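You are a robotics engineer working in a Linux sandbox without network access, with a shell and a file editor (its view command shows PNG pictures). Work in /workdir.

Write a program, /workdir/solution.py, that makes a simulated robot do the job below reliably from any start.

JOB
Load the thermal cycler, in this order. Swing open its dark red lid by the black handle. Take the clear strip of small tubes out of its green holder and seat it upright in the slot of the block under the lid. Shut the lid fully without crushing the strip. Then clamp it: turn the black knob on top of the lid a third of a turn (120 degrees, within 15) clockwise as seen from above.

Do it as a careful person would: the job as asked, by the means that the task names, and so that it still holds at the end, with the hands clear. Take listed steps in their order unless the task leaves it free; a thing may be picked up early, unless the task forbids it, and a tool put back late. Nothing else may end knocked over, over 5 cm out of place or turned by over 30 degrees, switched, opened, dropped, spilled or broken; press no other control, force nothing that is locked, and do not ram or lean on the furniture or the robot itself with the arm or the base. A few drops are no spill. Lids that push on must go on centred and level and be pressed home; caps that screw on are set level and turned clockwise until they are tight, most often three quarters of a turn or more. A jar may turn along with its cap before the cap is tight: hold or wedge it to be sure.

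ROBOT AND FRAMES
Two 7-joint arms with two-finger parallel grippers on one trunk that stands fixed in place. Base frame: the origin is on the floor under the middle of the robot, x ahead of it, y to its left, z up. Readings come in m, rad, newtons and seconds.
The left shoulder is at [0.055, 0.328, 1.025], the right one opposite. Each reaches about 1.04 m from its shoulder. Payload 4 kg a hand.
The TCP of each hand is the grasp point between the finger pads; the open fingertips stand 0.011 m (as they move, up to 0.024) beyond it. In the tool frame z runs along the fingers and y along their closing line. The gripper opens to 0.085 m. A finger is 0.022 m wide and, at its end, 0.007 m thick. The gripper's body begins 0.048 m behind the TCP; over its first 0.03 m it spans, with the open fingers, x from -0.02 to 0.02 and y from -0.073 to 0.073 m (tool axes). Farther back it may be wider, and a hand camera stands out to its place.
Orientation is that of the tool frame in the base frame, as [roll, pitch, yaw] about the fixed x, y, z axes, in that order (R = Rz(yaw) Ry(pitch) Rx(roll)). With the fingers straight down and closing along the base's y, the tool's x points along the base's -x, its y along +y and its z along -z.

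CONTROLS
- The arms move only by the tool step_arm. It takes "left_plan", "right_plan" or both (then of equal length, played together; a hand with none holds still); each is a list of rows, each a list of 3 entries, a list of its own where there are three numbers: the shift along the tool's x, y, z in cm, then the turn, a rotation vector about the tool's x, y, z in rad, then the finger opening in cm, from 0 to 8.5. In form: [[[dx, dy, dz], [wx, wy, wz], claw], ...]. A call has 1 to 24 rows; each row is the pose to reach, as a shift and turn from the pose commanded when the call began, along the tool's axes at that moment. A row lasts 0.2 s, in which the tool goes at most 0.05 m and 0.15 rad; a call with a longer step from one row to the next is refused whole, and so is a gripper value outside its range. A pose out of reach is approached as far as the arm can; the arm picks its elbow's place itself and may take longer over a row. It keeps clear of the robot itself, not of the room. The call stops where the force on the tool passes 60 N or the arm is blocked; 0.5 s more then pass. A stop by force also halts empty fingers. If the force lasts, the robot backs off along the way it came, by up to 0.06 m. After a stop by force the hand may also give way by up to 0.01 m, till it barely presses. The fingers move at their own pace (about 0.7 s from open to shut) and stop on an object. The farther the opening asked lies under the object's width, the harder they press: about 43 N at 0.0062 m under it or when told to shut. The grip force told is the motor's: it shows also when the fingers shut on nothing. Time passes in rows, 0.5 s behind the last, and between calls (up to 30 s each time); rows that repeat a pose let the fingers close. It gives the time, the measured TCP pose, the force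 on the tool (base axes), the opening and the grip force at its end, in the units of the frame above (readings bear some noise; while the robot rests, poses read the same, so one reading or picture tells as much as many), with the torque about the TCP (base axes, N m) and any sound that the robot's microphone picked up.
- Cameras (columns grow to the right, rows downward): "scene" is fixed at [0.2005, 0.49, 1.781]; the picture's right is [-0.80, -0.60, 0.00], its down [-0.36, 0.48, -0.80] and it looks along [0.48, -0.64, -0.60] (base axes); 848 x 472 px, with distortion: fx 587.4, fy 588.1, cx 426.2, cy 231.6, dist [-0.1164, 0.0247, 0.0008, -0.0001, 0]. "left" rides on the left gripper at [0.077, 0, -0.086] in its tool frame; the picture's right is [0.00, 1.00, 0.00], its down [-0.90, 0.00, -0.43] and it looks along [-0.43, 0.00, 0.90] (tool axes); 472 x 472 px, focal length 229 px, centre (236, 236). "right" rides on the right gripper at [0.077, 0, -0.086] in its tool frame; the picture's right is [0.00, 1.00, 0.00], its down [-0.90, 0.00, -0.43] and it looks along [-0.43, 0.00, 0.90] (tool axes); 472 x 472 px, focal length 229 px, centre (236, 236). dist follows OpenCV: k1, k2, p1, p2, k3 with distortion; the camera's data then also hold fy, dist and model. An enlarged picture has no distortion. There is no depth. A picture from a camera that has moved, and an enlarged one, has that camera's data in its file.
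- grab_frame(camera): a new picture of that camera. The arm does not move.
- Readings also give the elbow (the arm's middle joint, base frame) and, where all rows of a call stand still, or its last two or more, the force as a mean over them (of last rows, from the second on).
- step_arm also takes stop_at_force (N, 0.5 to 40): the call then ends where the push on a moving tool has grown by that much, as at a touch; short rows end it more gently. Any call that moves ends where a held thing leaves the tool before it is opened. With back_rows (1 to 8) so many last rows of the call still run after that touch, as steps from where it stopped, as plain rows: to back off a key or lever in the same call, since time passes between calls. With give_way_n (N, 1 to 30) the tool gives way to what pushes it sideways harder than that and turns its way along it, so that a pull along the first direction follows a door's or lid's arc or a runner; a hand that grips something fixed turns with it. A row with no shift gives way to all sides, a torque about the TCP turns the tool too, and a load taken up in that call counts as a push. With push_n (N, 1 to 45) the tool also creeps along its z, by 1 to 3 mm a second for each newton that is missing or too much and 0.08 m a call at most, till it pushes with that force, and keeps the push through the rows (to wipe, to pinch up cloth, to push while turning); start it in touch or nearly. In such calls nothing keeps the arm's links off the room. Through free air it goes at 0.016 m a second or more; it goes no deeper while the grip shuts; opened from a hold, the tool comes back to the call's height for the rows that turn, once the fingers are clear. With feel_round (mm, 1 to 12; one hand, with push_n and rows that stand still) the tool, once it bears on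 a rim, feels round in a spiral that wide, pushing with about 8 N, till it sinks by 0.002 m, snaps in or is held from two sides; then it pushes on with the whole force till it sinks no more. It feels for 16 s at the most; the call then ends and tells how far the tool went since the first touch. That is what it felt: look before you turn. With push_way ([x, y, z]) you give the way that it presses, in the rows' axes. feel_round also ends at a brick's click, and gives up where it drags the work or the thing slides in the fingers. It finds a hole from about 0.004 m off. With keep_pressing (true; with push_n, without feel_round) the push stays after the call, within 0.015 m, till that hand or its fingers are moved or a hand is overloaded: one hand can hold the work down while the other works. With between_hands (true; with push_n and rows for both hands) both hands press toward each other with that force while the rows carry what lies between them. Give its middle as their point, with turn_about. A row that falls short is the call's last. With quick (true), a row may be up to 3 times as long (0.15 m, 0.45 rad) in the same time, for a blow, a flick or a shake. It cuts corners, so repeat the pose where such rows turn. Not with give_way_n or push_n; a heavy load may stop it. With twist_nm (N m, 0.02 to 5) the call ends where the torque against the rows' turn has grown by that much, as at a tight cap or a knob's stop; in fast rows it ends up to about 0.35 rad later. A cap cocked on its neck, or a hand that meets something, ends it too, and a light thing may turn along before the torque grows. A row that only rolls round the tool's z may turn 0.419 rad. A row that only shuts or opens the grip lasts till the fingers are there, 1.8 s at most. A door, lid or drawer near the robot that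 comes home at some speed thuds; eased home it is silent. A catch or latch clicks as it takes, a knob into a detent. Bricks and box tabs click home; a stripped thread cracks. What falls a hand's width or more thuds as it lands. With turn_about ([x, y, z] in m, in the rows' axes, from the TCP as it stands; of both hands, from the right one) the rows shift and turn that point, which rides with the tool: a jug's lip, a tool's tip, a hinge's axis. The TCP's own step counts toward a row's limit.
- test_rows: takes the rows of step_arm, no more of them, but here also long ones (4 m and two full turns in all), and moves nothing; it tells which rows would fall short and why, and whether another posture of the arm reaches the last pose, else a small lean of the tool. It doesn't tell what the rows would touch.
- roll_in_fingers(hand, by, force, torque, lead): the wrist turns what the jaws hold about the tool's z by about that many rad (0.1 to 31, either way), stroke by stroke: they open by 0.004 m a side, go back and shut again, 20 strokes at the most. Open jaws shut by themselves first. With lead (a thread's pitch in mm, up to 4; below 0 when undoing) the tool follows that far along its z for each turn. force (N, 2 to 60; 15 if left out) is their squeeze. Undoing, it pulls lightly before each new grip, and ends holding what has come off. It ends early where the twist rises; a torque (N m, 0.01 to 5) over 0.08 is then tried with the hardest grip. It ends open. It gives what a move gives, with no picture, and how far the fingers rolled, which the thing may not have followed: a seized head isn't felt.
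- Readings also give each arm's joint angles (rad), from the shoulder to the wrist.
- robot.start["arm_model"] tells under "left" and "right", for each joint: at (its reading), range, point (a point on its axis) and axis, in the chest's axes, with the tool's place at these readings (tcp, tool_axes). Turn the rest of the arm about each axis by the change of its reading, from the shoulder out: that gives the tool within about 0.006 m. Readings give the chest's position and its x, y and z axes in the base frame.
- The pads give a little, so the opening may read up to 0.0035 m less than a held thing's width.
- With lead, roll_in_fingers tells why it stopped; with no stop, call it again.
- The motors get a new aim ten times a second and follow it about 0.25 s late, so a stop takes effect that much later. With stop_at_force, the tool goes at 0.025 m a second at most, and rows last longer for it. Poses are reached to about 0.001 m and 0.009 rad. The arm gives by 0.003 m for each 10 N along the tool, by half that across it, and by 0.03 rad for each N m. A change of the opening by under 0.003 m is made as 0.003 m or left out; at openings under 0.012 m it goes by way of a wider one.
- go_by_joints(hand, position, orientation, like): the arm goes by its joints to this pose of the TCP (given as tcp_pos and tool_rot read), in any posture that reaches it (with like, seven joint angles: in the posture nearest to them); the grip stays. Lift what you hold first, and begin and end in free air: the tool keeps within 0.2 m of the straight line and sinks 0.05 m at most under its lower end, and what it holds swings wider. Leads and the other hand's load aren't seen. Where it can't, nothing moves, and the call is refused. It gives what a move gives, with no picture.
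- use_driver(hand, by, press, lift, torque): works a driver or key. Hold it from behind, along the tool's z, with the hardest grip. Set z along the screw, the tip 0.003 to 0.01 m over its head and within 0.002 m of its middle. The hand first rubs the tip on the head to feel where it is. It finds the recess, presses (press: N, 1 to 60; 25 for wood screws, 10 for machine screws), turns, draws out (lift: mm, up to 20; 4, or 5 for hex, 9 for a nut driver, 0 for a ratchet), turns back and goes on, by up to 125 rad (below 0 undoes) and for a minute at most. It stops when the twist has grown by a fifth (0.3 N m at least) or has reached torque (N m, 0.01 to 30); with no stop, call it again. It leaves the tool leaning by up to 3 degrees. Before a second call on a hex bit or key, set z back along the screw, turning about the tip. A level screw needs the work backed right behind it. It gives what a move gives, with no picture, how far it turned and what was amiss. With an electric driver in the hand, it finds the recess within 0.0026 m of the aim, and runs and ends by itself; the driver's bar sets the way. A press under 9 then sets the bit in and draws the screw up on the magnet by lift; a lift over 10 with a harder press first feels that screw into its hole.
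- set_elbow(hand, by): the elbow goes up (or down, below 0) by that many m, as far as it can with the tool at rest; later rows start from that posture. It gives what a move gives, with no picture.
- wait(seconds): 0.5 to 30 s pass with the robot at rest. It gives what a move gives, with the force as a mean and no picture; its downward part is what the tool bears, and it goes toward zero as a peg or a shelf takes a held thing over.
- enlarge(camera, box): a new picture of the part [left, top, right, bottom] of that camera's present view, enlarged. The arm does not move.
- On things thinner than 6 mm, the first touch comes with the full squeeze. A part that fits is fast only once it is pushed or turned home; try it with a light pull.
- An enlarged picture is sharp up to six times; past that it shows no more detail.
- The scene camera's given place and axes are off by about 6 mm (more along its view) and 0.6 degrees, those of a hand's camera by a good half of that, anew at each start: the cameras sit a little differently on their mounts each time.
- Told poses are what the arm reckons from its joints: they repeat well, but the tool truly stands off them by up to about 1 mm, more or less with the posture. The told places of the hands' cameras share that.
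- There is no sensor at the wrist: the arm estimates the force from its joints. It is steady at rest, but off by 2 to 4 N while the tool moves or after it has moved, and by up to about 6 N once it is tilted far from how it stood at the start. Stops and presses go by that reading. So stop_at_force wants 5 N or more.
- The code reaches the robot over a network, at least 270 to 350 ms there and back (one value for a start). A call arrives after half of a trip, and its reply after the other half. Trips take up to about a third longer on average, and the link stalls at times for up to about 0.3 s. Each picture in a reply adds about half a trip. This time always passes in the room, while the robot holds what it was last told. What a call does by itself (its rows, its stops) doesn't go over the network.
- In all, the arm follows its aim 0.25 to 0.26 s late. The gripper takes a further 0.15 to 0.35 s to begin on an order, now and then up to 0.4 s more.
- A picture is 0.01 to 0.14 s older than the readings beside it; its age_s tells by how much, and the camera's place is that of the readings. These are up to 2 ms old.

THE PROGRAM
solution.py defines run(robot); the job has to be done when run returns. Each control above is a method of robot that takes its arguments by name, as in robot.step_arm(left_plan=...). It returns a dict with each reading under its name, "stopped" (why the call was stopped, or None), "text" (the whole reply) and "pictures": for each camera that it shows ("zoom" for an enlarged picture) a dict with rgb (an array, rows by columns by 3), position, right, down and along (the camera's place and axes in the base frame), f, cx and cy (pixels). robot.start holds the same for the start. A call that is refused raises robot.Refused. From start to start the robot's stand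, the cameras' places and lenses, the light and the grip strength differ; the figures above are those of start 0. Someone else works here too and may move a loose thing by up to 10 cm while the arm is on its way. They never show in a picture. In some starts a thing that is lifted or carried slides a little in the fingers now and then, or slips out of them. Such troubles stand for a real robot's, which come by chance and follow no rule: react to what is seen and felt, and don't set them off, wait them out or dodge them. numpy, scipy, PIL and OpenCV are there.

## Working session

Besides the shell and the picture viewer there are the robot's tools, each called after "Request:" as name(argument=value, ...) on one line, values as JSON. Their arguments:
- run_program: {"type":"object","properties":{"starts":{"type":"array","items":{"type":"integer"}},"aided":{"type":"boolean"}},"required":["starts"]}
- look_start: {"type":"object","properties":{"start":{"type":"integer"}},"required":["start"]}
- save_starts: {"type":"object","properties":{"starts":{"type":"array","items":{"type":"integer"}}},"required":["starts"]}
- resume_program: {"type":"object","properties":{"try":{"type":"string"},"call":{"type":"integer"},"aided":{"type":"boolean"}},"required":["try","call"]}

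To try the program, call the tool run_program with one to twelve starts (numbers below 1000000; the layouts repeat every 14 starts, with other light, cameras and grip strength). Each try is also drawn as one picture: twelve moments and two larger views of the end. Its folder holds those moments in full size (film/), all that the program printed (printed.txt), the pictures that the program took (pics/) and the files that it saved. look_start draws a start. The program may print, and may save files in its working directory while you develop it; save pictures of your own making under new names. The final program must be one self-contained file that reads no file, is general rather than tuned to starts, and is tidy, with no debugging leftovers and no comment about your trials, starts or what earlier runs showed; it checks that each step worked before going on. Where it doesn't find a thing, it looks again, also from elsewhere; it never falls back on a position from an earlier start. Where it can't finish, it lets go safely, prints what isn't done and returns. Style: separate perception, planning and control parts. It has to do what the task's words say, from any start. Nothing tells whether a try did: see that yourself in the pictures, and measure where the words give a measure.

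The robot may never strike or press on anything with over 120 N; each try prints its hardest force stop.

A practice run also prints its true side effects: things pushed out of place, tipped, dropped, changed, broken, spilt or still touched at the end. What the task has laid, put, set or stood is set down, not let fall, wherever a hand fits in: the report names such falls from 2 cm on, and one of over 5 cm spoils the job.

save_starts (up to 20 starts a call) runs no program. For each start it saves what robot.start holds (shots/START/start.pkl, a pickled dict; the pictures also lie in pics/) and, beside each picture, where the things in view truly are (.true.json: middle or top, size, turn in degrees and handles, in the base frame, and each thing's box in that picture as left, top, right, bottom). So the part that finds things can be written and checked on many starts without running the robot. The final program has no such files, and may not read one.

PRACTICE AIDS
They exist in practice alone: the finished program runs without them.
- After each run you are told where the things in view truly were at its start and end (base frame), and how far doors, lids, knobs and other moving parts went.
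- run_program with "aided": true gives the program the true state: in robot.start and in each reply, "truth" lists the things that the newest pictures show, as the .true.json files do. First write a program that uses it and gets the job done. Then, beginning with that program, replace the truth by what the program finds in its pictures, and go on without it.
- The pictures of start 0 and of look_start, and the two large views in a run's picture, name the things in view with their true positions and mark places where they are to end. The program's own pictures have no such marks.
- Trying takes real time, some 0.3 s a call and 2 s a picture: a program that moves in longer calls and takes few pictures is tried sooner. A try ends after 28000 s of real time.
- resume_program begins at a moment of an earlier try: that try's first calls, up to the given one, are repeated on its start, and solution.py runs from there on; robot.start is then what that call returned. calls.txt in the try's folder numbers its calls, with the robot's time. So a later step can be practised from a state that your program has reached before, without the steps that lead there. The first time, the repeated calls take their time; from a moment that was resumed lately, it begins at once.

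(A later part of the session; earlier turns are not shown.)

View /workdir/runs/007_start1/film.png

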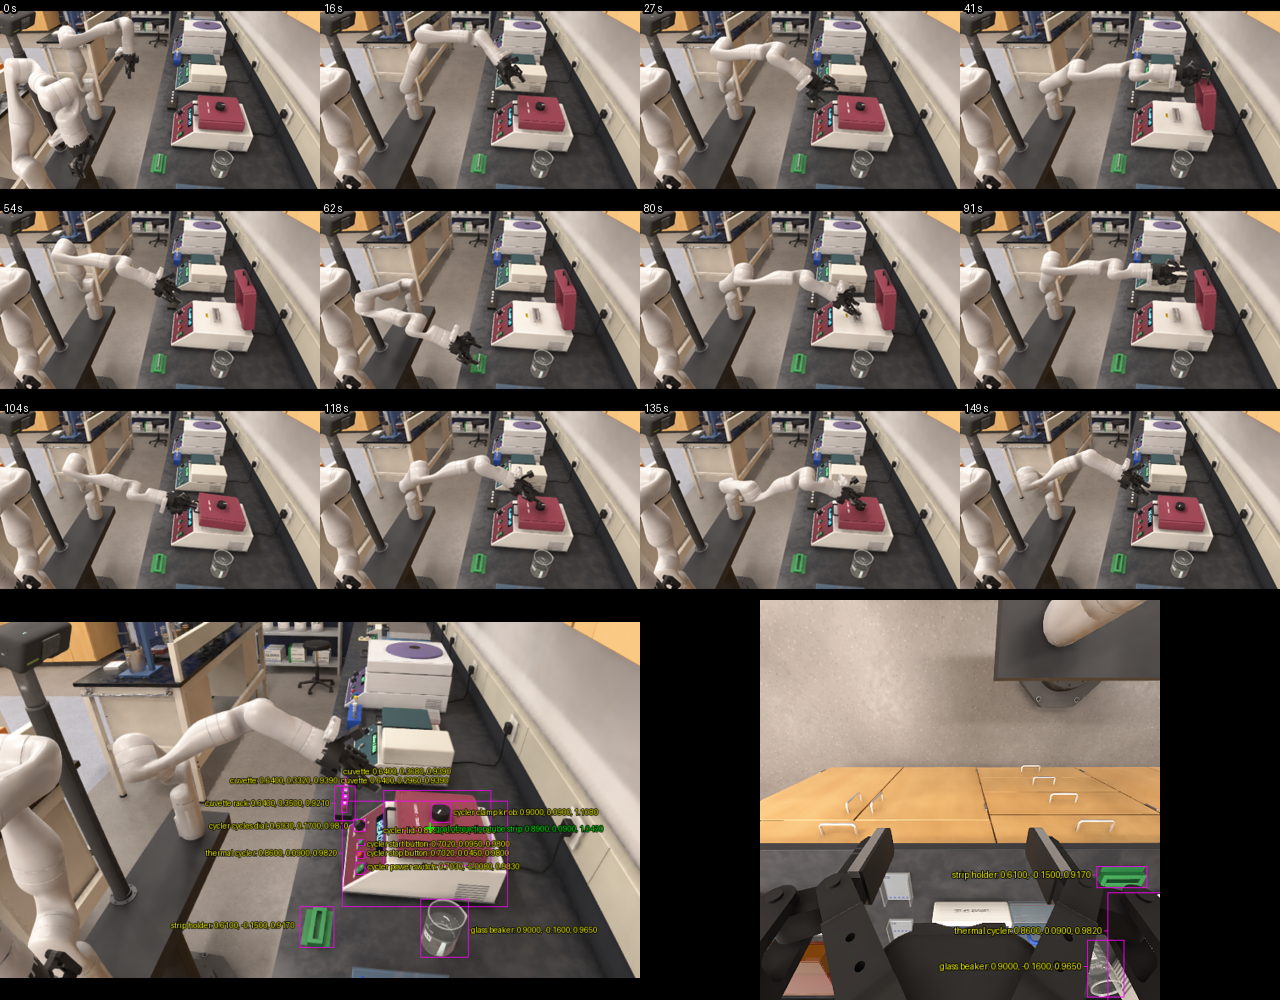

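Request:
run_program(starts=[14,15,16,17,18,19,20,21,22,23,24,25])

```text
start 14: the program ran to its end; ended at 170 s after 88 calls; force stops 0; side effects: none; picture: runs/008_start14/film.png
truly, at the start (base frame, m): cycler lid middle [0.849, 0.09, 1.078], turned to -0.0 degrees (shut 0.0, open 95.0); reaction tube strip middle [0.56, -0.15, 0.929], turned -90.0 degrees; cycler clamp knob middle [0.85, 0.09, 1.108], turned to 0.0 degrees (shut 0.0, open 120.0); cuvette middle [0.59, 0.332, 0.939], turned -90.0 degrees; cuvette middle [0.59, 0.368, 0.939], turned -90.0 degrees; cuvette middle [0.59, 0.296, 0.939], turned -90.0 degrees; cuvette middle [0.59, 0.404, 0.939], turned -90.0 degrees; cuvette rack middle [0.59, 0.35, 0.921], turned -90.0 degrees; strip holder middle [0.56, -0.15, 0.917], turned -90.0 degrees; cycler cycles dial middle [0.643, 0.17, 0.981], turned to 0.0 degrees (shut 0.0, open 120.0); cycler start button middle [0.652, 0.095, 0.98], slid to -0.0 (shut 0.0, open 0.004); gel tank volts dial middle [0.72, -0.475, 0.985], turned to 0.0 degrees (shut 0.0, open 120.0); gel tank lid middle [0.745, -0.35, 0.976], turned to -0.0 degrees (shut 0.0, open 105.0); cycler stop button middle [0.652, 0.045, 0.98], slid to -0.0 (shut 0.0, open 0.004); gel tank run button middle [0.72, -0.54, 0.978], slid to -0.0 (shut 0.0, open 0.004)
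truly, at the end (base frame, m): cycler lid middle [0.849, 0.09, 1.078], turned to -0.0 degrees (shut 0.0, open 95.0); reaction tube strip middle [0.84, 0.09, 1.058], turned -90.0 degrees; cycler block top [0.84, 0.09, 1.043], turned -90.0 degrees; cycler clamp knob middle [0.85, 0.09, 1.108], turned to 120.0 degrees (shut 0.0, open 120.0); cycler start button middle [0.652, 0.095, 0.98], slid to -0.0 (shut 0.0, open 0.004); cycler stop button middle [0.652, 0.045, 0.98], slid to -0.0 (shut 0.0, open 0.004); cycler cycles dial middle [0.643, 0.17, 0.981], turned to 0.0 degrees (shut 0.0, open 120.0); cycler power switch middle [0.653, -0.008, 0.983], turned to 7.0 degrees (shut -7.0, open 7.0); thermal cycler middle [0.81, 0.09, 0.982], turned -90.0 degrees; tip box lid middle [0.9, 0.3, 0.962], turned -82.0 degrees; strip holder middle [0.56, -0.15, 0.917], turned -90.0 degrees; glass beaker middle [0.85, -0.16, 0.965], turned -90.0 degrees; pipette tip box middle [0.9, 0.3, 0.936], turned -82.0 degrees; gel tray middle [0.59, -0.71, 0.925], turned -90.0 degrees
truly, parts that move: cycler lid turns from 0 (shut) to 95 (open) degrees: -0 at the start, -0 to 78 on the way, -0 at the end; cycler clamp knob turns from 0 (shut) to 120 (open) degrees: 0 at the start, 0 to 120 on the way, 120 at the end; cycler cycles dial turns from 0 (shut) to 120 (open) degrees: 0 at the start, 0 to 0 on the way, 0 at the end; cycler start button slides from 0 (shut) to 4 (open) mm: -0 at the start, -0 to -0 on the way, -0 at the end; gel tank volts dial turns from 0 (shut) to 120 (open) degrees: 0 at the start, 0 to 0 on the way, 0 at the end; gel tank lid turns from 0 (shut) to 105 (open) degrees: -0 at the start, -0 to -0 on the way, -0 at the end; cycler stop button slides from 0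 (shut) to 4 (open) mm: -0 at the start, -0 to -0 on the way, -0 at the end; gel tank run button slides from 0 (shut) to 4 (open) mm: -0 at the start, -0 to -0 on the way, -0 at the end
The strip is seated, and the lid is shut and clamped.

start 15: the program ran to its end; ended at 74 s after 43 calls; force stops 0; side effects: none; picture: runs/008_start15/film.png
truly, at the start (base frame, m): cycler lid middle [0.899, 0.09, 1.078], turned to -0.0 degrees (shut 0.0, open 95.0); reaction tube strip middle [0.61, -0.15, 0.929], turned -90.0 degrees; cycler clamp knob middle [0.9, 0.09, 1.108], turned to 0.0 degrees (shut 0.0, open 120.0); cuvette middle [0.64, 0.332, 0.939], turned -90.0 degrees; cuvette middle [0.64, 0.368, 0.939], turned -90.0 degrees; cuvette middle [0.64, 0.296, 0.939], turned -90.0 degrees; cuvette middle [0.64, 0.404, 0.939], turned -90.0 degrees; cuvette rack middle [0.64, 0.35, 0.921], turned -90.0 degrees; strip holder middle [0.61, -0.15, 0.917], turned -90.0 degrees; cycler cycles dial middle [0.693, 0.17, 0.981], turned to 0.0 degrees (shut 0.0, open 120.0); photometer power switch middle [0.696, 0.53, 0.97], turned to 7.0 degrees (shut -7.0, open 7.0); cycler start button middle [0.702, 0.095, 0.98], slid to -0.0 (shut 0.0, open 0.004); gel tank volts dial middle [0.77, -0.475, 0.985], turned to 0.0 degrees (shut 0.0, open 120.0); gel tank lid middle [0.795, -0.35, 0.976], turned to -0.0 degrees (shut 0.0, open 105.0)
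truly, at the end (base frame, m): cycler lid middle [0.899, 0.09, 1.078], turned to -0.0 degrees (shut 0.0, open 95.0); reaction tube strip middle [0.61, -0.15, 0.929], turned -90.0 degrees; cycler clamp knob middle [0.9, 0.09, 1.108], turned to 0.0 degrees (shut 0.0, open 120.0); cycler start button middle [0.702, 0.095, 0.98], slid to -0.0 (shut 0.0, open 0.004); cycler stop button middle [0.702, 0.045, 0.98], slid to -0.0 (shut 0.0, open 0.004); cycler cycles dial middle [0.693, 0.17, 0.981], turned to 0.0 degrees (shut 0.0, open 120.0); cycler power switch middle [0.703, -0.008, 0.983], turned to 7.0 degrees (shut -7.0, open 7.0); thermal cycler middle [0.86, 0.09, 0.982], turned -90.0 degrees; cuvette middle [0.64, 0.296, 0.939], turned -90.0 degrees; cuvette middle [0.64, 0.332, 0.939], turned -90.0 degrees; tip box lid middle [0.95, 0.3, 0.962], turned -82.0 degrees; glass beaker middle [0.9, -0.16, 0.965], turned -90.0 degrees; cuvette middle [0.64, 0.368, 0.939], turned -90.0 degrees; strip holder middle [0.61, -0.15, 0.917], turned -90.0 degrees; cuvette rack middle [0.64, 0.35, 0.921], turned -90.0 degrees; pipette tip box middle [0.95, 0.3, 0.936], turned -82.0 degrees
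truly, parts that move: cycler lid turns from 0 (shut) to 95 (open) degrees: -0 at the start, -0 to -0 on the way, -0 at the end; cycler clamp knob turns from 0 (shut) to 120 (open) degrees: 0 at the start, 0 to 0 on the way, 0 at the end; cycler cycles dial turns from 0 (shut) to 120 (open) degrees: 0 at the start, 0 to 0 on the way, 0 at the end; photometer power switch turns from -7 (shut) to 7 (open) degrees: 7 at the start, 7 to 7 on the way, 7 at the end; cycler start button slides from 0 (shut) to 4 (open) mm: -0 at the start, -0 to -0 on the way, -0 at the end; gel tank volts dial turns from 0 (shut) to 120 (open) degrees: 0 at the start, 0 to 0 on the way, 0 at the end; gel tank lid turns from 0 (shut) to 105 (open) degrees: -0 at the start, -0 to -0 on the way, -0 at the end; cycler stop button slides from 0 (shut) to 4 (open) mm: -0 at the start, -0 to -0 on the way, -0 at the end
Stopped: the lid does not stay open. Not done: open the lid, seat the strip, shut the lid, turn the knob, clear the hand.

start 16: the program ran to its end; ended at 154 s after 79 calls; force stops 0; side effects: none; picture: runs/008_start16/film.png
truly, at the start (base frame, m): cycler lid middle [0.899, 0.14, 1.078], turned to -0.0 degrees (shut 0.0, open 95.0); reaction tube strip middle [0.61, -0.1, 0.929], turned -90.0 degrees; cycler clamp knob middle [0.9, 0.14, 1.108], turned to 0.0 degrees (shut 0.0, open 120.0); cuvette middle [0.64, 0.346, 0.939], turned -90.0 degrees; cuvette middle [0.64, 0.382, 0.939], turned -90.0 degrees; cuvette middle [0.64, 0.418, 0.939], turned -90.0 degrees; cuvette rack middle [0.64, 0.4, 0.921], turned -90.0 degrees; cuvette middle [0.64, 0.454, 0.939], turned -90.0 degrees; cycler cycles dial middle [0.693, 0.22, 0.981], turned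 to 0.0 degrees (shut 0.0, open 120.0); strip holder middle [0.61, -0.1, 0.917], turned -90.0 degrees; cycler start button middle [0.702, 0.145, 0.98], slid to -0.0 (shut 0.0, open 0.004); cycler stop button middle [0.702, 0.095, 0.98], slid to -0.0 (shut 0.0, open 0.004); photometer power switch middle [0.696, 0.58, 0.97], turned to 7.0 degrees (shut -7.0, open 7.0); gel tank lid middle [0.795, -0.3, 0.976], turned to -0.0 degrees (shut 0.0, open 105.0)
truly, at the end (base frame, m): cycler lid middle [0.899, 0.14, 1.078], turned to -0.0 degrees (shut 0.0, open 95.0); reaction tube strip middle [0.89, 0.14, 1.058], turned -90.0 degrees; cycler block top [0.89, 0.14, 1.043], turned -90.0 degrees; cycler clamp knob middle [0.9, 0.14, 1.108], turned to 119.3 degrees (shut 0.0, open 120.0); cycler start button middle [0.702, 0.145, 0.98], slid to -0.0 (shut 0.0, open 0.004); cycler stop button middle [0.702, 0.095, 0.98], slid to -0.0 (shut 0.0, open 0.004); cycler cycles dial middle [0.693, 0.22, 0.981], turned to 0.0 degrees (shut 0.0, open 120.0); cycler power switch middle [0.703, 0.042, 0.983], turned to 7.0 degrees (shut -7.0, open 7.0); thermal cycler middle [0.86, 0.14, 0.982], turned -90.0 degrees; cuvette middle [0.64, 0.346, 0.939], turned -90.0 degrees; cuvette middle [0.64, 0.382, 0.939], turned -90.0 degrees; strip holder middle [0.61, -0.1, 0.917], turned -90.0 degrees; tip box lid middle [0.95, 0.35, 0.962], turned -82.0 degrees; cuvette middle [0.64, 0.418, 0.939], turned -90.0 degrees; cuvette rack middle [0.64, 0.4, 0.921], turned -90.0 degrees; glass beaker middle [0.9, -0.11, 0.965], turned -90.0 degrees
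truly, parts that move: cycler lid turns from 0 (shut) to 95 (open) degrees: -0 at the start, -0 to 77.7 on the way, -0 at the end; cycler clamp knob turns from 0 (shut) to 120 (open) degrees: 0 at the start, 0 to 119.3 on the way, 119.3 at the end; cycler cycles dial turns from 0 (shut) to 120 (open) degrees: 0 at the start, 0 to 0 on the way, 0 at the end; cycler start button slides from 0 (shut) to 4 (open) mm: -0 at the start, -0 to -0 on the way, -0 at the end; cycler stop button slides from 0 (shut) to 4 (open) mm: -0 at the start, -0 to -0 on the way, -0 at the end; photometer power switch turns from -7 (shut) to 7 (open) degrees: 7 at the start, 7 to 7 on the way, 7 at the end; gel tank lid turns from 0 (shut) to 105 (open) degrees: -0 at the start, -0 to -0 on the way, -0 at the end; cycler power switch turns from -7 (shut) to 7 (open) degrees: 7 at the start, 7 to 7 on the way, 7 at the end
The strip is seated, and the lid is shut and clamped.

start 17: the program ran to its end; ended at 42 s after 20 calls; force stops 0; side effects: none; picture: runs/008_start17/film.png
truly, at the start (base frame, m): cycler lid middle [0.849, 0.09, 1.078], turned to -0.0 degrees (shut 0.0, open 95.0); reaction tube strip middle [0.56, -0.15, 0.929], turned -90.0 degrees; cycler clamp knob middle [0.85, 0.09, 1.108], turned to 0.0 degrees (shut 0.0, open 120.0); cuvette middle [0.59, 0.332, 0.939], turned -90.0 degrees; cuvette middle [0.59, 0.368, 0.939], turned -90.0 degrees; cuvette middle [0.59, 0.296, 0.939], turned -90.0 degrees; cuvette middle [0.59, 0.404, 0.939], turned -90.0 degrees; cuvette rack middle [0.59, 0.35, 0.921], turned -90.0 degrees; strip holder middle [0.56, -0.15, 0.917], turned -90.0 degrees; cycler cycles dial middle [0.643, 0.17, 0.981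], turned to 0.0 degrees (shut 0.0, open 120.0); photometer power switch middle [0.646, 0.53, 0.97], turned to 7.0 degrees (shut -7.0, open 7.0); cycler start button middle [0.652, 0.095, 0.98], slid to -0.0 (shut 0.0, open 0.004); gel tank volts dial middle [0.72, -0.475, 0.985], turned to 0.0 degrees (shut 0.0, open 120.0); gel tank lid middle [0.745, -0.35, 0.976], turned to -0.0 degrees (shut 0.0, open 105.0); cycler stop button middle [0.652, 0.045, 0.98], slid to -0.0 (shut 0.0, open 0.004); gel tank run button middle [0.72, -0.54, 0.978], slid to -0.0 (shut 0.0, open 0.004)
truly, at the end (base frame, m): cycler lid middle [0.849, 0.09, 1.078], turned to -0.0 degrees (shut 0.0, open 95.0); reaction tube strip middle [0.56, -0.15, 0.929], turned -90.0 degrees; cycler clamp knob middle [0.85, 0.09, 1.108], turned to 0.0 degrees (shut 0.0, open 120.0); cycler start button middle [0.652, 0.095, 0.98], slid to -0.0 (shut 0.0, open 0.004); cycler stop button middle [0.652, 0.045, 0.98], slid to -0.0 (shut 0.0, open 0.004); cycler cycles dial middle [0.643, 0.17, 0.981], turned to 0.0 degrees (shut 0.0, open 120.0); cycler power switch middle [0.653, -0.008, 0.983], turned to 7.0 degrees (shut -7.0, open 7.0); thermal cycler middle [0.81, 0.09, 0.982], turned -90.0 degrees; cuvette middle [0.59, 0.296, 0.939], turned -90.0 degrees; cuvette middle [0.59, 0.332, 0.939], turned -90.0 degrees; strip holder middle [0.56, -0.15, 0.917], turned -90.0 degrees; cuvette rack middle [0.59, 0.35, 0.921], turned -90.0 degrees; glass beaker middle [0.85, -0.16, 0.965], turned -90.0 degrees; tip box lid middle [0.9, 0.3, 0.962], turned -82.0 degrees; pipette tip box middle [0.9, 0.3, 0.936], turned -82.0 degrees; gel tray middle [0.59, -0.71, 0.925], turned -90.0 degrees
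truly, parts that move: cycler lid turns from 0 (shut) to 95 (open) degrees: -0 at the start, -0 to -0 on the way, -0 at the end; cycler clamp knob turns from 0 (shut) to 120 (open) degrees: 0 at the start, 0 to 0 on the way, 0 at the end; cycler cycles dial turns from 0 (shut) to 120 (open) degrees: 0 at the start, 0 to 0 on the way, 0 at the end; photometer power switch turns from -7 (shut) to 7 (open) degrees: 7 at the start, 7 to 7 on the way, 7 at the end; cycler start button slides from 0 (shut) to 4 (open) mm: -0 at the start, -0 to -0 on the way, -0 at the end; gel tank volts dial turns from 0 (shut) to 120 (open) degrees: 0 at the start, 0 to 0 on the way, 0 at the end; gel tank lid turns from 0 (shut) to 105 (open) degrees: -0 at the start, -0 to -0 on the way, -0 at the end; cycler stop button slides from 0 (shut) to 4 (open) mm: -0 at the start, -0 to -0 on the way, -0 at the end
Stopped: the lid's handle was not found. Not done: open the lid, seat the strip, shut the lid, turn the knob, clear the hand.

start 18: the program ran to its end; ended at 148 s after 79 calls; force stops 0; side effects: none; picture: runs/008_start18/film.png
truly, at the start (base frame, m): cycler lid middle [0.899, 0.09, 1.078], turned to -0.0 degrees (shut 0.0, open 95.0); reaction tube strip middle [0.61, -0.15, 0.929], turned -90.0 degrees; cycler clamp knob middle [0.9, 0.09, 1.108], turned to 0.0 degrees (shut 0.0, open 120.0); cuvette middle [0.64, 0.332, 0.939], turned -90.0 degrees; cuvette middle [0.64, 0.368, 0.939], turned -90.0 degrees; cuvette middle [0.64, 0.296, 0.939], turned -90.0 degrees; cuvette middle [0.64, 0.404, 0.939], turned -90.0 degrees; cuvette rack middle [0.64, 0.35, 0.921], turned -90.0 degrees; strip holder middle [0.61, -0.15, 0.917], turned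 -90.0 degrees; cycler cycles dial middle [0.693, 0.17, 0.981], turned to 0.0 degrees (shut 0.0, open 120.0); photometer power switch middle [0.696, 0.53, 0.97], turned to 7.0 degrees (shut -7.0, open 7.0); cycler start button middle [0.702, 0.095, 0.98], slid to -0.0 (shut 0.0, open 0.004); gel tank lid middle [0.795, -0.35, 0.976], turned to -0.0 degrees (shut 0.0, open 105.0)
truly, at the end (base frame, m): cycler lid middle [0.899, 0.09, 1.078], turned to 0.0 degrees (shut 0.0, open 95.0); reaction tube strip middle [0.89, 0.09, 1.058], turned -89.0 degrees; cycler block top [0.89, 0.09, 1.043], turned -90.0 degrees; cycler clamp knob middle [0.9, 0.09, 1.108], turned to 120.0 degrees (shut 0.0, open 120.0); cycler start button middle [0.702, 0.095, 0.98], slid to -0.0 (shut 0.0, open 0.004); cycler stop button middle [0.702, 0.045, 0.98], slid to -0.0 (shut 0.0, open 0.004); cycler cycles dial middle [0.693, 0.17, 0.981], turned to 0.0 degrees (shut 0.0, open 120.0); cycler power switch middle [0.703, -0.008, 0.983], turned to 7.0 degrees (shut -7.0, open 7.0); thermal cycler middle [0.86, 0.09, 0.982], turned -90.0 degrees; cuvette middle [0.64, 0.296, 0.939], turned -90.0 degrees; cuvette middle [0.64, 0.332, 0.939], turned -90.0 degrees; strip holder middle [0.61, -0.15, 0.917], turned -90.0 degrees; tip box lid middle [0.95, 0.3, 0.962], turned -82.0 degrees; cuvette rack middle [0.64, 0.35, 0.921], turned -90.0 degrees; glass beaker middle [0.9, -0.16, 0.965], turned -90.0 degrees
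truly, parts that move: cycler lid turns from 0 (shut) to 95 (open) degrees: -0 at the start, -0 to 77.6 on the way, 0 at the end; cycler clamp knob turns from 0 (shut) to 120 (open) degrees: 0 at the start, 0 to 120 on the way, 120 at the end; cycler cycles dial turns from 0 (shut) to 120 (open) degrees: 0 at the start, 0 to 0 on the way, 0 at the end; photometer power switch turns from -7 (shut) to 7 (open) degrees: 7 at the start, 7 to 7 on the way, 7 at the end; cycler start button slides from 0 (shut) to 4 (open) mm: -0 at the start, -0 to -0 on the way, -0 at the end; gel tank lid turns from 0 (shut) to 105 (open) degrees: -0 at the start, -0 to -0 on the way, -0 at the end; cycler stop button slides from 0 (shut) to 4 (open) mm: -0 at the start, -0 to -0 on the way, -0 at the end; cycler power switch turns from -7 (shut) to 7 (open) degrees: 7 at the start, 7 to 7 on the way, 7 at the end
The strip is seated, and the lid is shut and clamped.

start 19: the program ran to its end; ended at 155 s after 79 calls; force stops 0; side effects: none; picture: runs/008_start19/film.png
truly, at the start (base frame, m): cycler lid middle [0.899, 0.14, 1.078], turned to -0.0 degrees (shut 0.0, open 95.0); reaction tube strip middle [0.61, -0.1, 0.929], turned -90.0 degrees; cycler clamp knob middle [0.9, 0.14, 1.108], turned to 0.0 degrees (shut 0.0, open 120.0); cuvette middle [0.64, 0.346, 0.939], turned -90.0 degrees; cuvette middle [0.64, 0.382, 0.939], turned -90.0 degrees; cuvette middle [0.64, 0.418, 0.939], turned -90.0 degrees; cuvette rack middle [0.64, 0.4, 0.921], turned -90.0 degrees; cuvette middle [0.64, 0.454, 0.939], turned -90.0 degrees; cycler cycles dial middle [0.693, 0.22, 0.981], turned to 0.0 degrees (shut 0.0, open 120.0); strip holder middle [0.61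, -0.1, 0.917], turned -90.0 degrees; cycler start button middle [0.702, 0.145, 0.98], slid to -0.0 (shut 0.0, open 0.004); gel tank volts dial middle [0.77, -0.425, 0.985], turned to 0.0 degrees (shut 0.0, open 120.0); cycler stop button middle [0.702, 0.095, 0.98], slid to -0.0 (shut 0.0, open 0.004); gel tank lid middle [0.795, -0.3, 0.976], turned to -0.0 degrees (shut 0.0, open 105.0)
truly, at the end (base frame, m): cycler lid middle [0.899, 0.14, 1.078], turned to -0.0 degrees (shut 0.0, open 95.0); reaction tube strip middle [0.891, 0.14, 1.058], turned -90.0 degrees; cycler block top [0.89, 0.14, 1.043], turned -90.0 degrees; cycler clamp knob middle [0.9, 0.14, 1.108], turned to 119.8 degrees (shut 0.0, open 120.0); cycler start button middle [0.702, 0.145, 0.98], slid to -0.0 (shut 0.0, open 0.004); cycler stop button middle [0.702, 0.095, 0.98], slid to -0.0 (shut 0.0, open 0.004); cycler cycles dial middle [0.693, 0.22, 0.981], turned to 0.0 degrees (shut 0.0, open 120.0); cycler power switch middle [0.703, 0.042, 0.983], turned to 7.0 degrees (shut -7.0, open 7.0); thermal cycler middle [0.86, 0.14, 0.982], turned -90.0 degrees; tip box lid middle [0.95, 0.35, 0.962], turned -82.0 degrees; strip holder middle [0.61, -0.1, 0.917], turned -90.0 degrees; glass beaker middle [0.9, -0.11, 0.965], turned -90.0 degrees; pipette tip box middle [0.95, 0.35, 0.936], turned -82.0 degrees; gel tray middle [0.64, -0.66, 0.925], turned -90.0 degrees
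truly, parts that move: cycler lid turns from 0 (shut) to 95 (open) degrees: -0 at the start, -0 to 77.7 on the way, -0 at the end; cycler clamp knob turns from 0 (shut) to 120 (open) degrees: 0 at the start, 0 to 119.8 on the way, 119.8 at the end; cycler cycles dial turns from 0 (shut) to 120 (open) degrees: 0 at the start, 0 to 0 on the way, 0 at the end; cycler start button slides from 0 (shut) to 4 (open) mm: -0 at the start, -0 to -0 on the way, -0 at the end; gel tank volts dial turns from 0 (shut) to 120 (open) degrees: 0 at the start, 0 to 0 on the way, 0 at the end; cycler stop button slides from 0 (shut) to 4 (open) mm: -0 at the start, -0 to -0 on the way, -0 at the end; gel tank lid turns from 0 (shut) to 105 (open) degrees: -0 at the start, -0 to -0 on the way, -0 at the end; cycler power switch turns from -7 (shut) to 7 (open) degrees: 7 at the start, 7 to 7 on the way, 7 at the end
The strip is seated, and the lid is shut and clamped.

start 20: the program ran to its end; ended at 41 s after 20 calls; force stops 0; side effects: none; picture: runs/008_start20/film.png
truly, at the start (base frame, m): cycler lid middle [0.849, 0.09, 1.078], turned to -0.0 degrees (shut 0.0, open 95.0); reaction tube strip middle [0.56, -0.15, 0.929], turned -90.0 degrees; cycler clamp knob middle [0.85, 0.09, 1.108], turned to 0.0 degrees (shut 0.0, open 120.0); cuvette middle [0.59, 0.332, 0.939], turned -90.0 degrees; cuvette middle [0.59, 0.368, 0.939], turned -90.0 degrees; cuvette middle [0.59, 0.296, 0.939], turned -90.0 degrees; cuvette middle [0.59, 0.404, 0.939], turned -90.0 degrees; cuvette rack middle [0.59, 0.35, 0.921], turned -90.0 degrees; strip holder middle [0.56, -0.15, 0.917], turned -90.0 degrees; cycler cycles dial middle [0.643, 0.17, 0.981],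 turned to 0.0 degrees (shut 0.0, open 120.0); cycler start button middle [0.652, 0.095, 0.98], slid to -0.0 (shut 0.0, open 0.004); gel tank volts dial middle [0.72, -0.475, 0.985], turned to 0.0 degrees (shut 0.0, open 120.0); gel tank lid middle [0.745, -0.35, 0.976], turned to -0.0 degrees (shut 0.0, open 105.0); cycler stop button middle [0.652, 0.045, 0.98], slid to -0.0 (shut 0.0, open 0.004); gel tank run button middle [0.72, -0.54, 0.978], slid to -0.0 (shut 0.0, open 0.004)
truly, at the end (base frame, m): cycler lid middle [0.849, 0.09, 1.078], turned to -0.0 degrees (shut 0.0, open 95.0); reaction tube strip middle [0.56, -0.15, 0.929], turned -90.0 degrees; cycler clamp knob middle [0.85, 0.09, 1.108], turned to 0.0 degrees (shut 0.0, open 120.0); cycler start button middle [0.652, 0.095, 0.98], slid to -0.0 (shut 0.0, open 0.004); cycler stop button middle [0.652, 0.045, 0.98], slid to -0.0 (shut 0.0, open 0.004); cycler cycles dial middle [0.643, 0.17, 0.981], turned to 0.0 degrees (shut 0.0, open 120.0); cycler power switch middle [0.653, -0.008, 0.983], turned to 7.0 degrees (shut -7.0, open 7.0); thermal cycler middle [0.81, 0.09, 0.982], turned -90.0 degrees; cuvette middle [0.59, 0.296, 0.939], turned -90.0 degrees; strip holder middle [0.56, -0.15, 0.917], turned -90.0 degrees; cuvette rack middle [0.59, 0.35, 0.921], turned -90.0 degrees; glass beaker middle [0.85, -0.16, 0.965], turned -90.0 degrees; tip box lid middle [0.9, 0.3, 0.962], turned -82.0 degrees; pipette tip box middle [0.9, 0.3, 0.936], turned -82.0 degrees; gel tray middle [0.59, -0.71, 0.925], turned -90.0 degrees; gel bench top drawer middle [0.721, -0.15, 0.753], slid to 0.0 (shut 0.0, open 0.4)
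truly, parts that move: cycler lid turns from 0 (shut) to 95 (open) degrees: -0 at the start, -0 to -0 on the way, -0 at the end; cycler clamp knob turns from 0 (shut) to 120 (open) degrees: 0 at the start, 0 to 0 on the way, 0 at the end; cycler cycles dial turns from 0 (shut) to 120 (open) degrees: 0 at the start, 0 to 0 on the way, 0 at the end; cycler start button slides from 0 (shut) to 4 (open) mm: -0 at the start, -0 to -0 on the way, -0 at the end; gel tank volts dial turns from 0 (shut) to 120 (open) degrees: 0 at the start, 0 to 0 on the way, 0 at the end; gel tank lid turns from 0 (shut) to 105 (open) degrees: -0 at the start, -0 to -0 on the way, -0 at the end; cycler stop button slides from 0 (shut) to 4 (open) mm: -0 at the start, -0 to -0 on the way, -0 at the end; gel tank run button slides from 0 (shut) to 4 (open) mm: -0 at the start, -0 to -0 on the way, -0 at the end
Stopped: the lid's handle was not found. Not done: open the lid, seat the strip, shut the lid, turn the knob, clear the hand.

start 21: the program ran to its end; ended at 39 s after 20 calls; force stops 0; side effects: none; picture: runs/008_start21/film.png
truly, at the start (base frame, m): cycler lid middle [0.899, 0.09, 1.078], turned to -0.0 degrees (shut 0.0, open 95.0); reaction tube strip middle [0.61, -0.15, 0.929], turned -90.0 degrees; cycler clamp knob middle [0.9, 0.09, 1.108], turned to 0.0 degrees (shut 0.0, open 120.0); cuvette middle [0.64, 0.332, 0.939], turned -90.0 degrees; cuvette middle [0.64, 0.368, 0.939], turned -90.0 degrees; cuvette middle [0.64, 0.296, 0.939], turned -90.0 degrees; cuvette middle [0.64, 0.404, 0.939], turned -90.0 degrees; cuvette rack middle [0.64, 0.35, 0.921], turned -90.0 degrees; strip holder middle [0.61, -0.15, 0.917], turned -90.0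 degrees; cycler cycles dial middle [0.693, 0.17, 0.981], turned to 0.0 degrees (shut 0.0, open 120.0); photometer power switch middle [0.696, 0.53, 0.97], turned to 7.0 degrees (shut -7.0, open 7.0); cycler start button middle [0.702, 0.095, 0.98], slid to -0.0 (shut 0.0, open 0.004); gel tank volts dial middle [0.77, -0.475, 0.985], turned to 0.0 degrees (shut 0.0, open 120.0); gel tank lid middle [0.795, -0.35, 0.976], turned to -0.0 degrees (shut 0.0, open 105.0)
truly, at the end (base frame, m): cycler lid middle [0.899, 0.09, 1.078], turned to -0.0 degrees (shut 0.0, open 95.0); reaction tube strip middle [0.61, -0.15, 0.929], turned -90.0 degrees; cycler clamp knob middle [0.9, 0.09, 1.108], turned to 0.0 degrees (shut 0.0, open 120.0); cycler start button middle [0.702, 0.095, 0.98], slid to -0.0 (shut 0.0, open 0.004); cycler stop button middle [0.702, 0.045, 0.98], slid to -0.0 (shut 0.0, open 0.004); cycler cycles dial middle [0.693, 0.17, 0.981], turned to 0.0 degrees (shut 0.0, open 120.0); cycler power switch middle [0.703, -0.008, 0.983], turned to 7.0 degrees (shut -7.0, open 7.0); thermal cycler middle [0.86, 0.09, 0.982], turned -90.0 degrees; cuvette middle [0.64, 0.296, 0.939], turned -90.0 degrees; strip holder middle [0.61, -0.15, 0.917], turned -90.0 degrees; cuvette rack middle [0.64, 0.35, 0.921], turned -90.0 degrees; cuvette middle [0.64, 0.368, 0.939], turned -90.0 degrees; cuvette middle [0.64, 0.404, 0.939], turned -90.0 degrees; glass beaker middle [0.9, -0.16, 0.965], turned -90.0 degrees; tip box lid middle [0.95, 0.3, 0.962], turned -82.0 degrees; pipette tip box middle [0.95, 0.3, 0.936], turned -82.0 degrees
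truly, parts that move: cycler lid turns from 0 (shut) to 95 (open) degrees: -0 at the start, -0 to -0 on the way, -0 at the end; cycler clamp knob turns from 0 (shut) to 120 (open) degrees: 0 at the start, 0 to 0 on the way, 0 at the end; cycler cycles dial turns from 0 (shut) to 120 (open) degrees: 0 at the start, 0 to 0 on the way, 0 at the end; photometer power switch turns from -7 (shut) to 7 (open) degrees: 7 at the start, 7 to 7 on the way, 7 at the end; cycler start button slides from 0 (shut) to 4 (open) mm: -0 at the start, -0 to -0 on the way, -0 at the end; gel tank volts dial turns from 0 (shut) to 120 (open) degrees: 0 at the start, 0 to 0 on the way, 0 at the end; gel tank lid turns from 0 (shut) to 105 (open) degrees: -0 at the start, -0 to -0 on the way, -0 at the end; cycler stop button slides from 0 (shut) to 4 (open) mm: -0 at the start, -0 to -0 on the way, -0 at the end
Stopped: the lid's handle was not found. Not done: open the lid, seat the strip, shut the lid, turn the knob, clear the hand.

start 22: the program ran to its end; ended at 44 s after 20 calls; force stops 0; side effects: none; picture: runs/008_start22/film.png
truly, at the start (base frame, m): cycler lid middle [0.899, 0.14, 1.078], turned to -0.0 degrees (shut 0.0, open 95.0); reaction tube strip middle [0.61, -0.1, 0.929], turned -90.0 degrees; cycler clamp knob middle [0.9, 0.14, 1.108], turned to 0.0 degrees (shut 0.0, open 120.0); cuvette middle [0.64, 0.346, 0.939], turned -90.0 degrees; cuvette middle [0.64, 0.382, 0.939], turned -90.0 degrees; cuvette middle [0.64, 0.418, 0.939], turned -90.0 degrees; cuvette rack middle [0.64, 0.4, 0.921], turned -90.0 degrees; cuvette middle [0.64, 0.454, 0.939], turned -90.0 degrees; cycler cycles dial middle [0.693, 0.22, 0.981], turned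 to 0.0 degrees (shut 0.0, open 120.0); strip holder middle [0.61, -0.1, 0.917], turned -90.0 degrees; cycler start button middle [0.702, 0.145, 0.98], slid to -0.0 (shut 0.0, open 0.004); gel tank volts dial middle [0.77, -0.425, 0.985], turned to 0.0 degrees (shut 0.0, open 120.0); cycler stop button middle [0.702, 0.095, 0.98], slid to -0.0 (shut 0.0, open 0.004); photometer power switch middle [0.696, 0.58, 0.97], turned to 7.0 degrees (shut -7.0, open 7.0); gel tank lid middle [0.795, -0.3, 0.976], turned to -0.0 degrees (shut 0.0, open 105.0)
truly, at the end (base frame, m): cycler lid middle [0.899, 0.14, 1.078], turned to -0.0 degrees (shut 0.0, open 95.0); reaction tube strip middle [0.61, -0.1, 0.929], turned -90.0 degrees; cycler clamp knob middle [0.9, 0.14, 1.108], turned to 0.0 degrees (shut 0.0, open 120.0); cycler start button middle [0.702, 0.145, 0.98], slid to -0.0 (shut 0.0, open 0.004); cycler stop button middle [0.702, 0.095, 0.98], slid to -0.0 (shut 0.0, open 0.004); cycler cycles dial middle [0.693, 0.22, 0.981], turned to 0.0 degrees (shut 0.0, open 120.0); cycler power switch middle [0.703, 0.042, 0.983], turned to 7.0 degrees (shut -7.0, open 7.0); thermal cycler middle [0.86, 0.14, 0.982], turned -90.0 degrees; cuvette middle [0.64, 0.382, 0.939], turned -90.0 degrees; strip holder middle [0.61, -0.1, 0.917], turned -90.0 degrees; cuvette rack middle [0.64, 0.4, 0.921], turned -90.0 degrees; cuvette middle [0.64, 0.418, 0.939], turned -90.0 degrees; cuvette middle [0.64, 0.454, 0.939], turned -90.0 degrees; glass beaker middle [0.9, -0.11, 0.965], turned -90.0 degrees; tip box lid middle [0.95, 0.35, 0.962], turned -82.0 degrees; pipette tip box middle [0.95, 0.35, 0.936], turned -82.0 degrees
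truly, parts that move: cycler lid turns from 0 (shut) to 95 (open) degrees: -0 at the start, -0 to -0 on the way, -0 at the end; cycler clamp knob turns from 0 (shut) to 120 (open) degrees: 0 at the start, 0 to 0 on the way, 0 at the end; cycler cycles dial turns from 0 (shut) to 120 (open) degrees: 0 at the start, 0 to 0 on the way, 0 at the end; cycler start button slides from 0 (shut) to 4 (open) mm: -0 at the start, -0 to -0 on the way, -0 at the end; gel tank volts dial turns from 0 (shut) to 120 (open) degrees: 0 at the start, 0 to 0 on the way, 0 at the end; cycler stop button slides from 0 (shut) to 4 (open) mm: -0 at the start, -0 to -0 on the way, -0 at the end; photometer power switch turns from -7 (shut) to 7 (open) degrees: 7 at the start, 7 to 7 on the way, 7 at the end; gel tank lid turns from 0 (shut) to 105 (open) degrees: -0 at the start, -0 to -0 on the way, -0 at the end
Stopped: the lid's handle was not found. Not done: open the lid, seat the strip, shut the lid, turn the knob, clear the hand.

start 23: the program ran to its end; ended at 157 s after 86 calls; force stops 0; side effects: none; picture: runs/008_start23/film.png
truly, at the start (base frame, m): cycler lid middle [0.849, 0.09, 1.078], turned to -0.0 degrees (shut 0.0, open 95.0); reaction tube strip middle [0.56, -0.15, 0.929], turned -90.0 degrees; cycler clamp knob middle [0.85, 0.09, 1.108], turned to 0.0 degrees (shut 0.0, open 120.0); cuvette middle [0.59, 0.332, 0.939], turned -90.0 degrees; cuvette middle [0.59, 0.368, 0.939], turned -90.0 degrees; cuvette middle [0.59, 0.296, 0.939], turned -90.0 degrees; cuvette middle [0.59, 0.404, 0.939], turned -90.0 degrees; cuvette rack middle [0.59, 0.35, 0.921], turned -90.0 degrees; strip holder middle [0.56, -0.15, 0.917], turned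 -90.0 degrees; cycler cycles dial middle [0.643, 0.17, 0.981], turned to 0.0 degrees (shut 0.0, open 120.0); cycler start button middle [0.652, 0.095, 0.98], slid to -0.0 (shut 0.0, open 0.004); gel tank volts dial middle [0.72, -0.475, 0.985], turned to 0.0 degrees (shut 0.0, open 120.0); gel tank lid middle [0.745, -0.35, 0.976], turned to -0.0 degrees (shut 0.0, open 105.0); cycler stop button middle [0.652, 0.045, 0.98], slid to -0.0 (shut 0.0, open 0.004); gel tank run button middle [0.72, -0.54, 0.978], slid to -0.0 (shut 0.0, open 0.004)
truly, at the end (base frame, m): cycler lid middle [0.849, 0.09, 1.078], turned to -0.0 degrees (shut 0.0, open 95.0); reaction tube strip middle [0.84, 0.091, 1.058], turned -90.0 degrees; cycler block top [0.84, 0.09, 1.043], turned -90.0 degrees; cycler clamp knob middle [0.85, 0.09, 1.108], turned to 120.0 degrees (shut 0.0, open 120.0); cycler start button middle [0.652, 0.095, 0.98], slid to -0.0 (shut 0.0, open 0.004); cycler stop button middle [0.652, 0.045, 0.98], slid to -0.0 (shut 0.0, open 0.004); cycler cycles dial middle [0.643, 0.17, 0.981], turned to 0.0 degrees (shut 0.0, open 120.0); cycler power switch middle [0.653, -0.008, 0.983], turned to 7.0 degrees (shut -7.0, open 7.0); thermal cycler middle [0.81, 0.09, 0.982], turned -90.0 degrees; tip box lid middle [0.9, 0.3, 0.962], turned -82.0 degrees; strip holder middle [0.56, -0.15, 0.917], turned -90.0 degrees; glass beaker middle [0.85, -0.16, 0.965], turned -90.0 degrees; pipette tip box middle [0.9, 0.3, 0.936], turned -82.0 degrees; gel tray middle [0.59, -0.71, 0.925], turned -90.0 degrees
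truly, parts that move: cycler lid turns from 0 (shut) to 95 (open) degrees: -0 at the start, -0 to 77.8 on the way, -0 at the end; cycler clamp knob turns from 0 (shut) to 120 (open) degrees: 0 at the start, 0 to 120 on the way, 120 at the end; cycler cycles dial turns from 0 (shut) to 120 (open) degrees: 0 at the start, 0 to 0 on the way, 0 at the end; cycler start button slides from 0 (shut) to 4 (open) mm: -0 at the start, -0 to -0 on the way, -0 at the end; gel tank volts dial turns from 0 (shut) to 120 (open) degrees: 0 at the start, 0 to 0 on the way, 0 at the end; gel tank lid turns from 0 (shut) to 105 (open) degrees: -0 at the start, -0 to -0 on the way, -0 at the end; cycler stop button slides from 0 (shut) to 4 (open) mm: -0 at the start, -0 to -0 on the way, -0 at the end; gel tank run button slides from 0 (shut) to 4 (open) mm: -0 at the start, -0 to -0 on the way, -0 at the end
The strip is seated, and the lid is shut and clamped.

start 24: the program ran to its end; ended at 39 s after 20 calls; force stops 0; side effects: none; picture: runs/008_start24/film.png
truly, at the start (base frame, m): cycler lid middle [0.899, 0.09, 1.078], turned to -0.0 degrees (shut 0.0, open 95.0); reaction tube strip middle [0.61, -0.15, 0.929], turned -90.0 degrees; cycler clamp knob middle [0.9, 0.09, 1.108], turned to 0.0 degrees (shut 0.0, open 120.0); cuvette middle [0.64, 0.332, 0.939], turned -90.0 degrees; cuvette middle [0.64, 0.368, 0.939], turned -90.0 degrees; cuvette middle [0.64, 0.296, 0.939], turned -90.0 degrees; cuvette middle [0.64, 0.404, 0.939], turned -90.0 degrees; cuvette rack middle [0.64, 0.35, 0.921], turned -90.0 degrees; strip holder middle [0.61, -0.15, 0.917], turned -90.0 degrees; cycler cycles dial middle [0.693, 0.17, 0.981], turned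 to 0.0 degrees (shut 0.0, open 120.0); photometer power switch middle [0.696, 0.53, 0.97], turned to 7.0 degrees (shut -7.0, open 7.0); cycler start button middle [0.702, 0.095, 0.98], slid to -0.0 (shut 0.0, open 0.004); gel tank volts dial middle [0.77, -0.475, 0.985], turned to 0.0 degrees (shut 0.0, open 120.0); gel tank lid middle [0.795, -0.35, 0.976], turned to -0.0 degrees (shut 0.0, open 105.0)
truly, at the end (base frame, m): cycler lid middle [0.899, 0.09, 1.078], turned to -0.0 degrees (shut 0.0, open 95.0); reaction tube strip middle [0.61, -0.15, 0.929], turned -90.0 degrees; cycler clamp knob middle [0.9, 0.09, 1.108], turned to 0.0 degrees (shut 0.0, open 120.0); cycler start button middle [0.702, 0.095, 0.98], slid to -0.0 (shut 0.0, open 0.004); cycler stop button middle [0.702, 0.045, 0.98], slid to -0.0 (shut 0.0, open 0.004); cycler cycles dial middle [0.693, 0.17, 0.981], turned to 0.0 degrees (shut 0.0, open 120.0); cycler power switch middle [0.703, -0.008, 0.983], turned to 7.0 degrees (shut -7.0, open 7.0); thermal cycler middle [0.86, 0.09, 0.982], turned -90.0 degrees; cuvette middle [0.64, 0.296, 0.939], turned -90.0 degrees; cuvette middle [0.64, 0.332, 0.939], turned -90.0 degrees; strip holder middle [0.61, -0.15, 0.917], turned -90.0 degrees; cuvette rack middle [0.64, 0.35, 0.921], turned -90.0 degrees; cuvette middle [0.64, 0.368, 0.939], turned -90.0 degrees; cuvette middle [0.64, 0.404, 0.939], turned -90.0 degrees; glass beaker middle [0.9, -0.16, 0.965], turned -90.0 degrees; tip box lid middle [0.95, 0.3, 0.962], turned -82.0 degrees
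truly, parts that move: cycler lid turns from 0 (shut) to 95 (open) degrees: -0 at the start, -0 to -0 on the way, -0 at the end; cycler clamp knob turns from 0 (shut) to 120 (open) degrees: 0 at the start, 0 to 0 on the way, 0 at the end; cycler cycles dial turns from 0 (shut) to 120 (open) degrees: 0 at the start, 0 to 0 on the way, 0 at the end; photometer power switch turns from -7 (shut) to 7 (open) degrees: 7 at the start, 7 to 7 on the way, 7 at the end; cycler start button slides from 0 (shut) to 4 (open) mm: -0 at the start, -0 to -0 on the way, -0 at the end; gel tank volts dial turns from 0 (shut) to 120 (open) degrees: 0 at the start, 0 to 0 on the way, 0 at the end; gel tank lid turns from 0 (shut) to 105 (open) degrees: -0 at the start, -0 to -0 on the way, -0 at the end; cycler stop button slides from 0 (shut) to 4 (open) mm: -0 at the start, -0 to -0 on the way, -0 at the end
Stopped: the lid's handle was not found. Not done: open the lid, seat the strip, shut the lid, turn the knob, clear the hand.

start 25: the program ran to its end; ended at 86 s after 45 calls; force stops 0; side effects: none; picture: runs/008_start25/film.png
truly, at the start (base frame, m): cycler lid middle [0.899, 0.14, 1.078], turned to -0.0 degrees (shut 0.0, open 95.0); reaction tube strip middle [0.61, -0.1, 0.929], turned -90.0 degrees; cycler clamp knob middle [0.9, 0.14, 1.108], turned to 0.0 degrees (shut 0.0, open 120.0); cuvette middle [0.64, 0.346, 0.939], turned -90.0 degrees; cuvette middle [0.64, 0.382, 0.939], turned -90.0 degrees; cuvette middle [0.64, 0.418, 0.939], turned -90.0 degrees; cuvette rack middle [0.64, 0.4, 0.921], turned -90.0 degrees; cuvette middle [0.64, 0.454, 0.939], turned -90.0 degrees; cycler cycles dial middle [0.693, 0.22, 0.981], turned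 to 0.0 degrees (shut 0.0, open 120.0); strip holder middle [0.61, -0.1, 0.917], turned -90.0 degrees; cycler start button middle [0.702, 0.145, 0.98], slid to -0.0 (shut 0.0, open 0.004); gel tank volts dial middle [0.77, -0.425, 0.985], turned to 0.0 degrees (shut 0.0, open 120.0); cycler stop button middle [0.702, 0.095, 0.98], slid to -0.0 (shut 0.0, open 0.004); gel tank lid middle [0.795, -0.3, 0.976], turned to -0.0 degrees (shut 0.0, open 105.0)
truly, at the end (base frame, m): cycler lid middle [1.021, 0.14, 1.168], turned to 77.3 degrees (shut 0.0, open 95.0); reaction tube strip middle [0.892, 0.139, 1.058], turned -90.0 degrees; cycler block top [0.89, 0.14, 1.043], turned -90.0 degrees; cycler clamp knob middle [1.051, 0.14, 1.173], turned to 0.0 degrees (shut 0.0, open 120.0); thermal cycler middle [0.86, 0.14, 0.982], turned -90.0 degrees; cycler start button middle [0.702, 0.145, 0.98], slid to -0.0 (shut 0.0, open 0.004); cycler stop button middle [0.702, 0.095, 0.98], slid to -0.0 (shut 0.0, open 0.004); cycler power switch middle [0.703, 0.042, 0.983], turned to 7.0 degrees (shut -7.0, open 7.0); cycler cycles dial middle [0.693, 0.22, 0.981], turned to 0.0 degrees (shut 0.0, open 120.0); tip box lid middle [0.95, 0.35, 0.962], turned -82.0 degrees; pipette tip box middle [0.95, 0.35, 0.936], turned -82.0 degrees; glass beaker middle [0.9, -0.11, 0.965], turned -90.0 degrees; thermal cycler cord middle [1.18, 0.143, 0.95]; thermal cycler plug middle [1.248, 0.14, 1.087], turned -90.0 degrees; cuvette middle [0.64, 0.346, 0.939], turned -90.0 degrees; cuvette middle [0.64, 0.382, 0.939], turned -90.0 degrees
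truly, parts that move: cycler lid turns from 0 (shut) to 95 (open) degrees: -0 at the start, -0 to 77.3 on the way, 77.3 at the end; cycler clamp knob turns from 0 (shut) to 120 (open) degrees: 0 at the start, 0 to 0 on the way, 0 at the end; cycler cycles dial turns from 0 (shut) to 120 (open) degrees: 0 at the start, 0 to 0 on the way, 0 at the end; cycler start button slides from 0 (shut) to 4 (open) mm: -0 at the start, -0 to -0 on the way, -0 at the end; gel tank volts dial turns from 0 (shut) to 120 (open) degrees: 0 at the start, 0 to 0 on the way, 0 at the end; cycler stop button slides from 0 (shut) to 4 (open) mm: -0 at the start, -0 to -0 on the way, -0 at the end; gel tank lid turns from 0 (shut) to 105 (open) degrees: -0 at the start, -0 to -0 on the way, -0 at the end; cycler power switch turns from -7 (shut) to 7 (open) degrees: 7 at the start, 7 to 7 on the way, 7 at the end
Stopped: the strip is lost. Not done: seat the strip, shut the lid, turn the knob, clear the hand.
```

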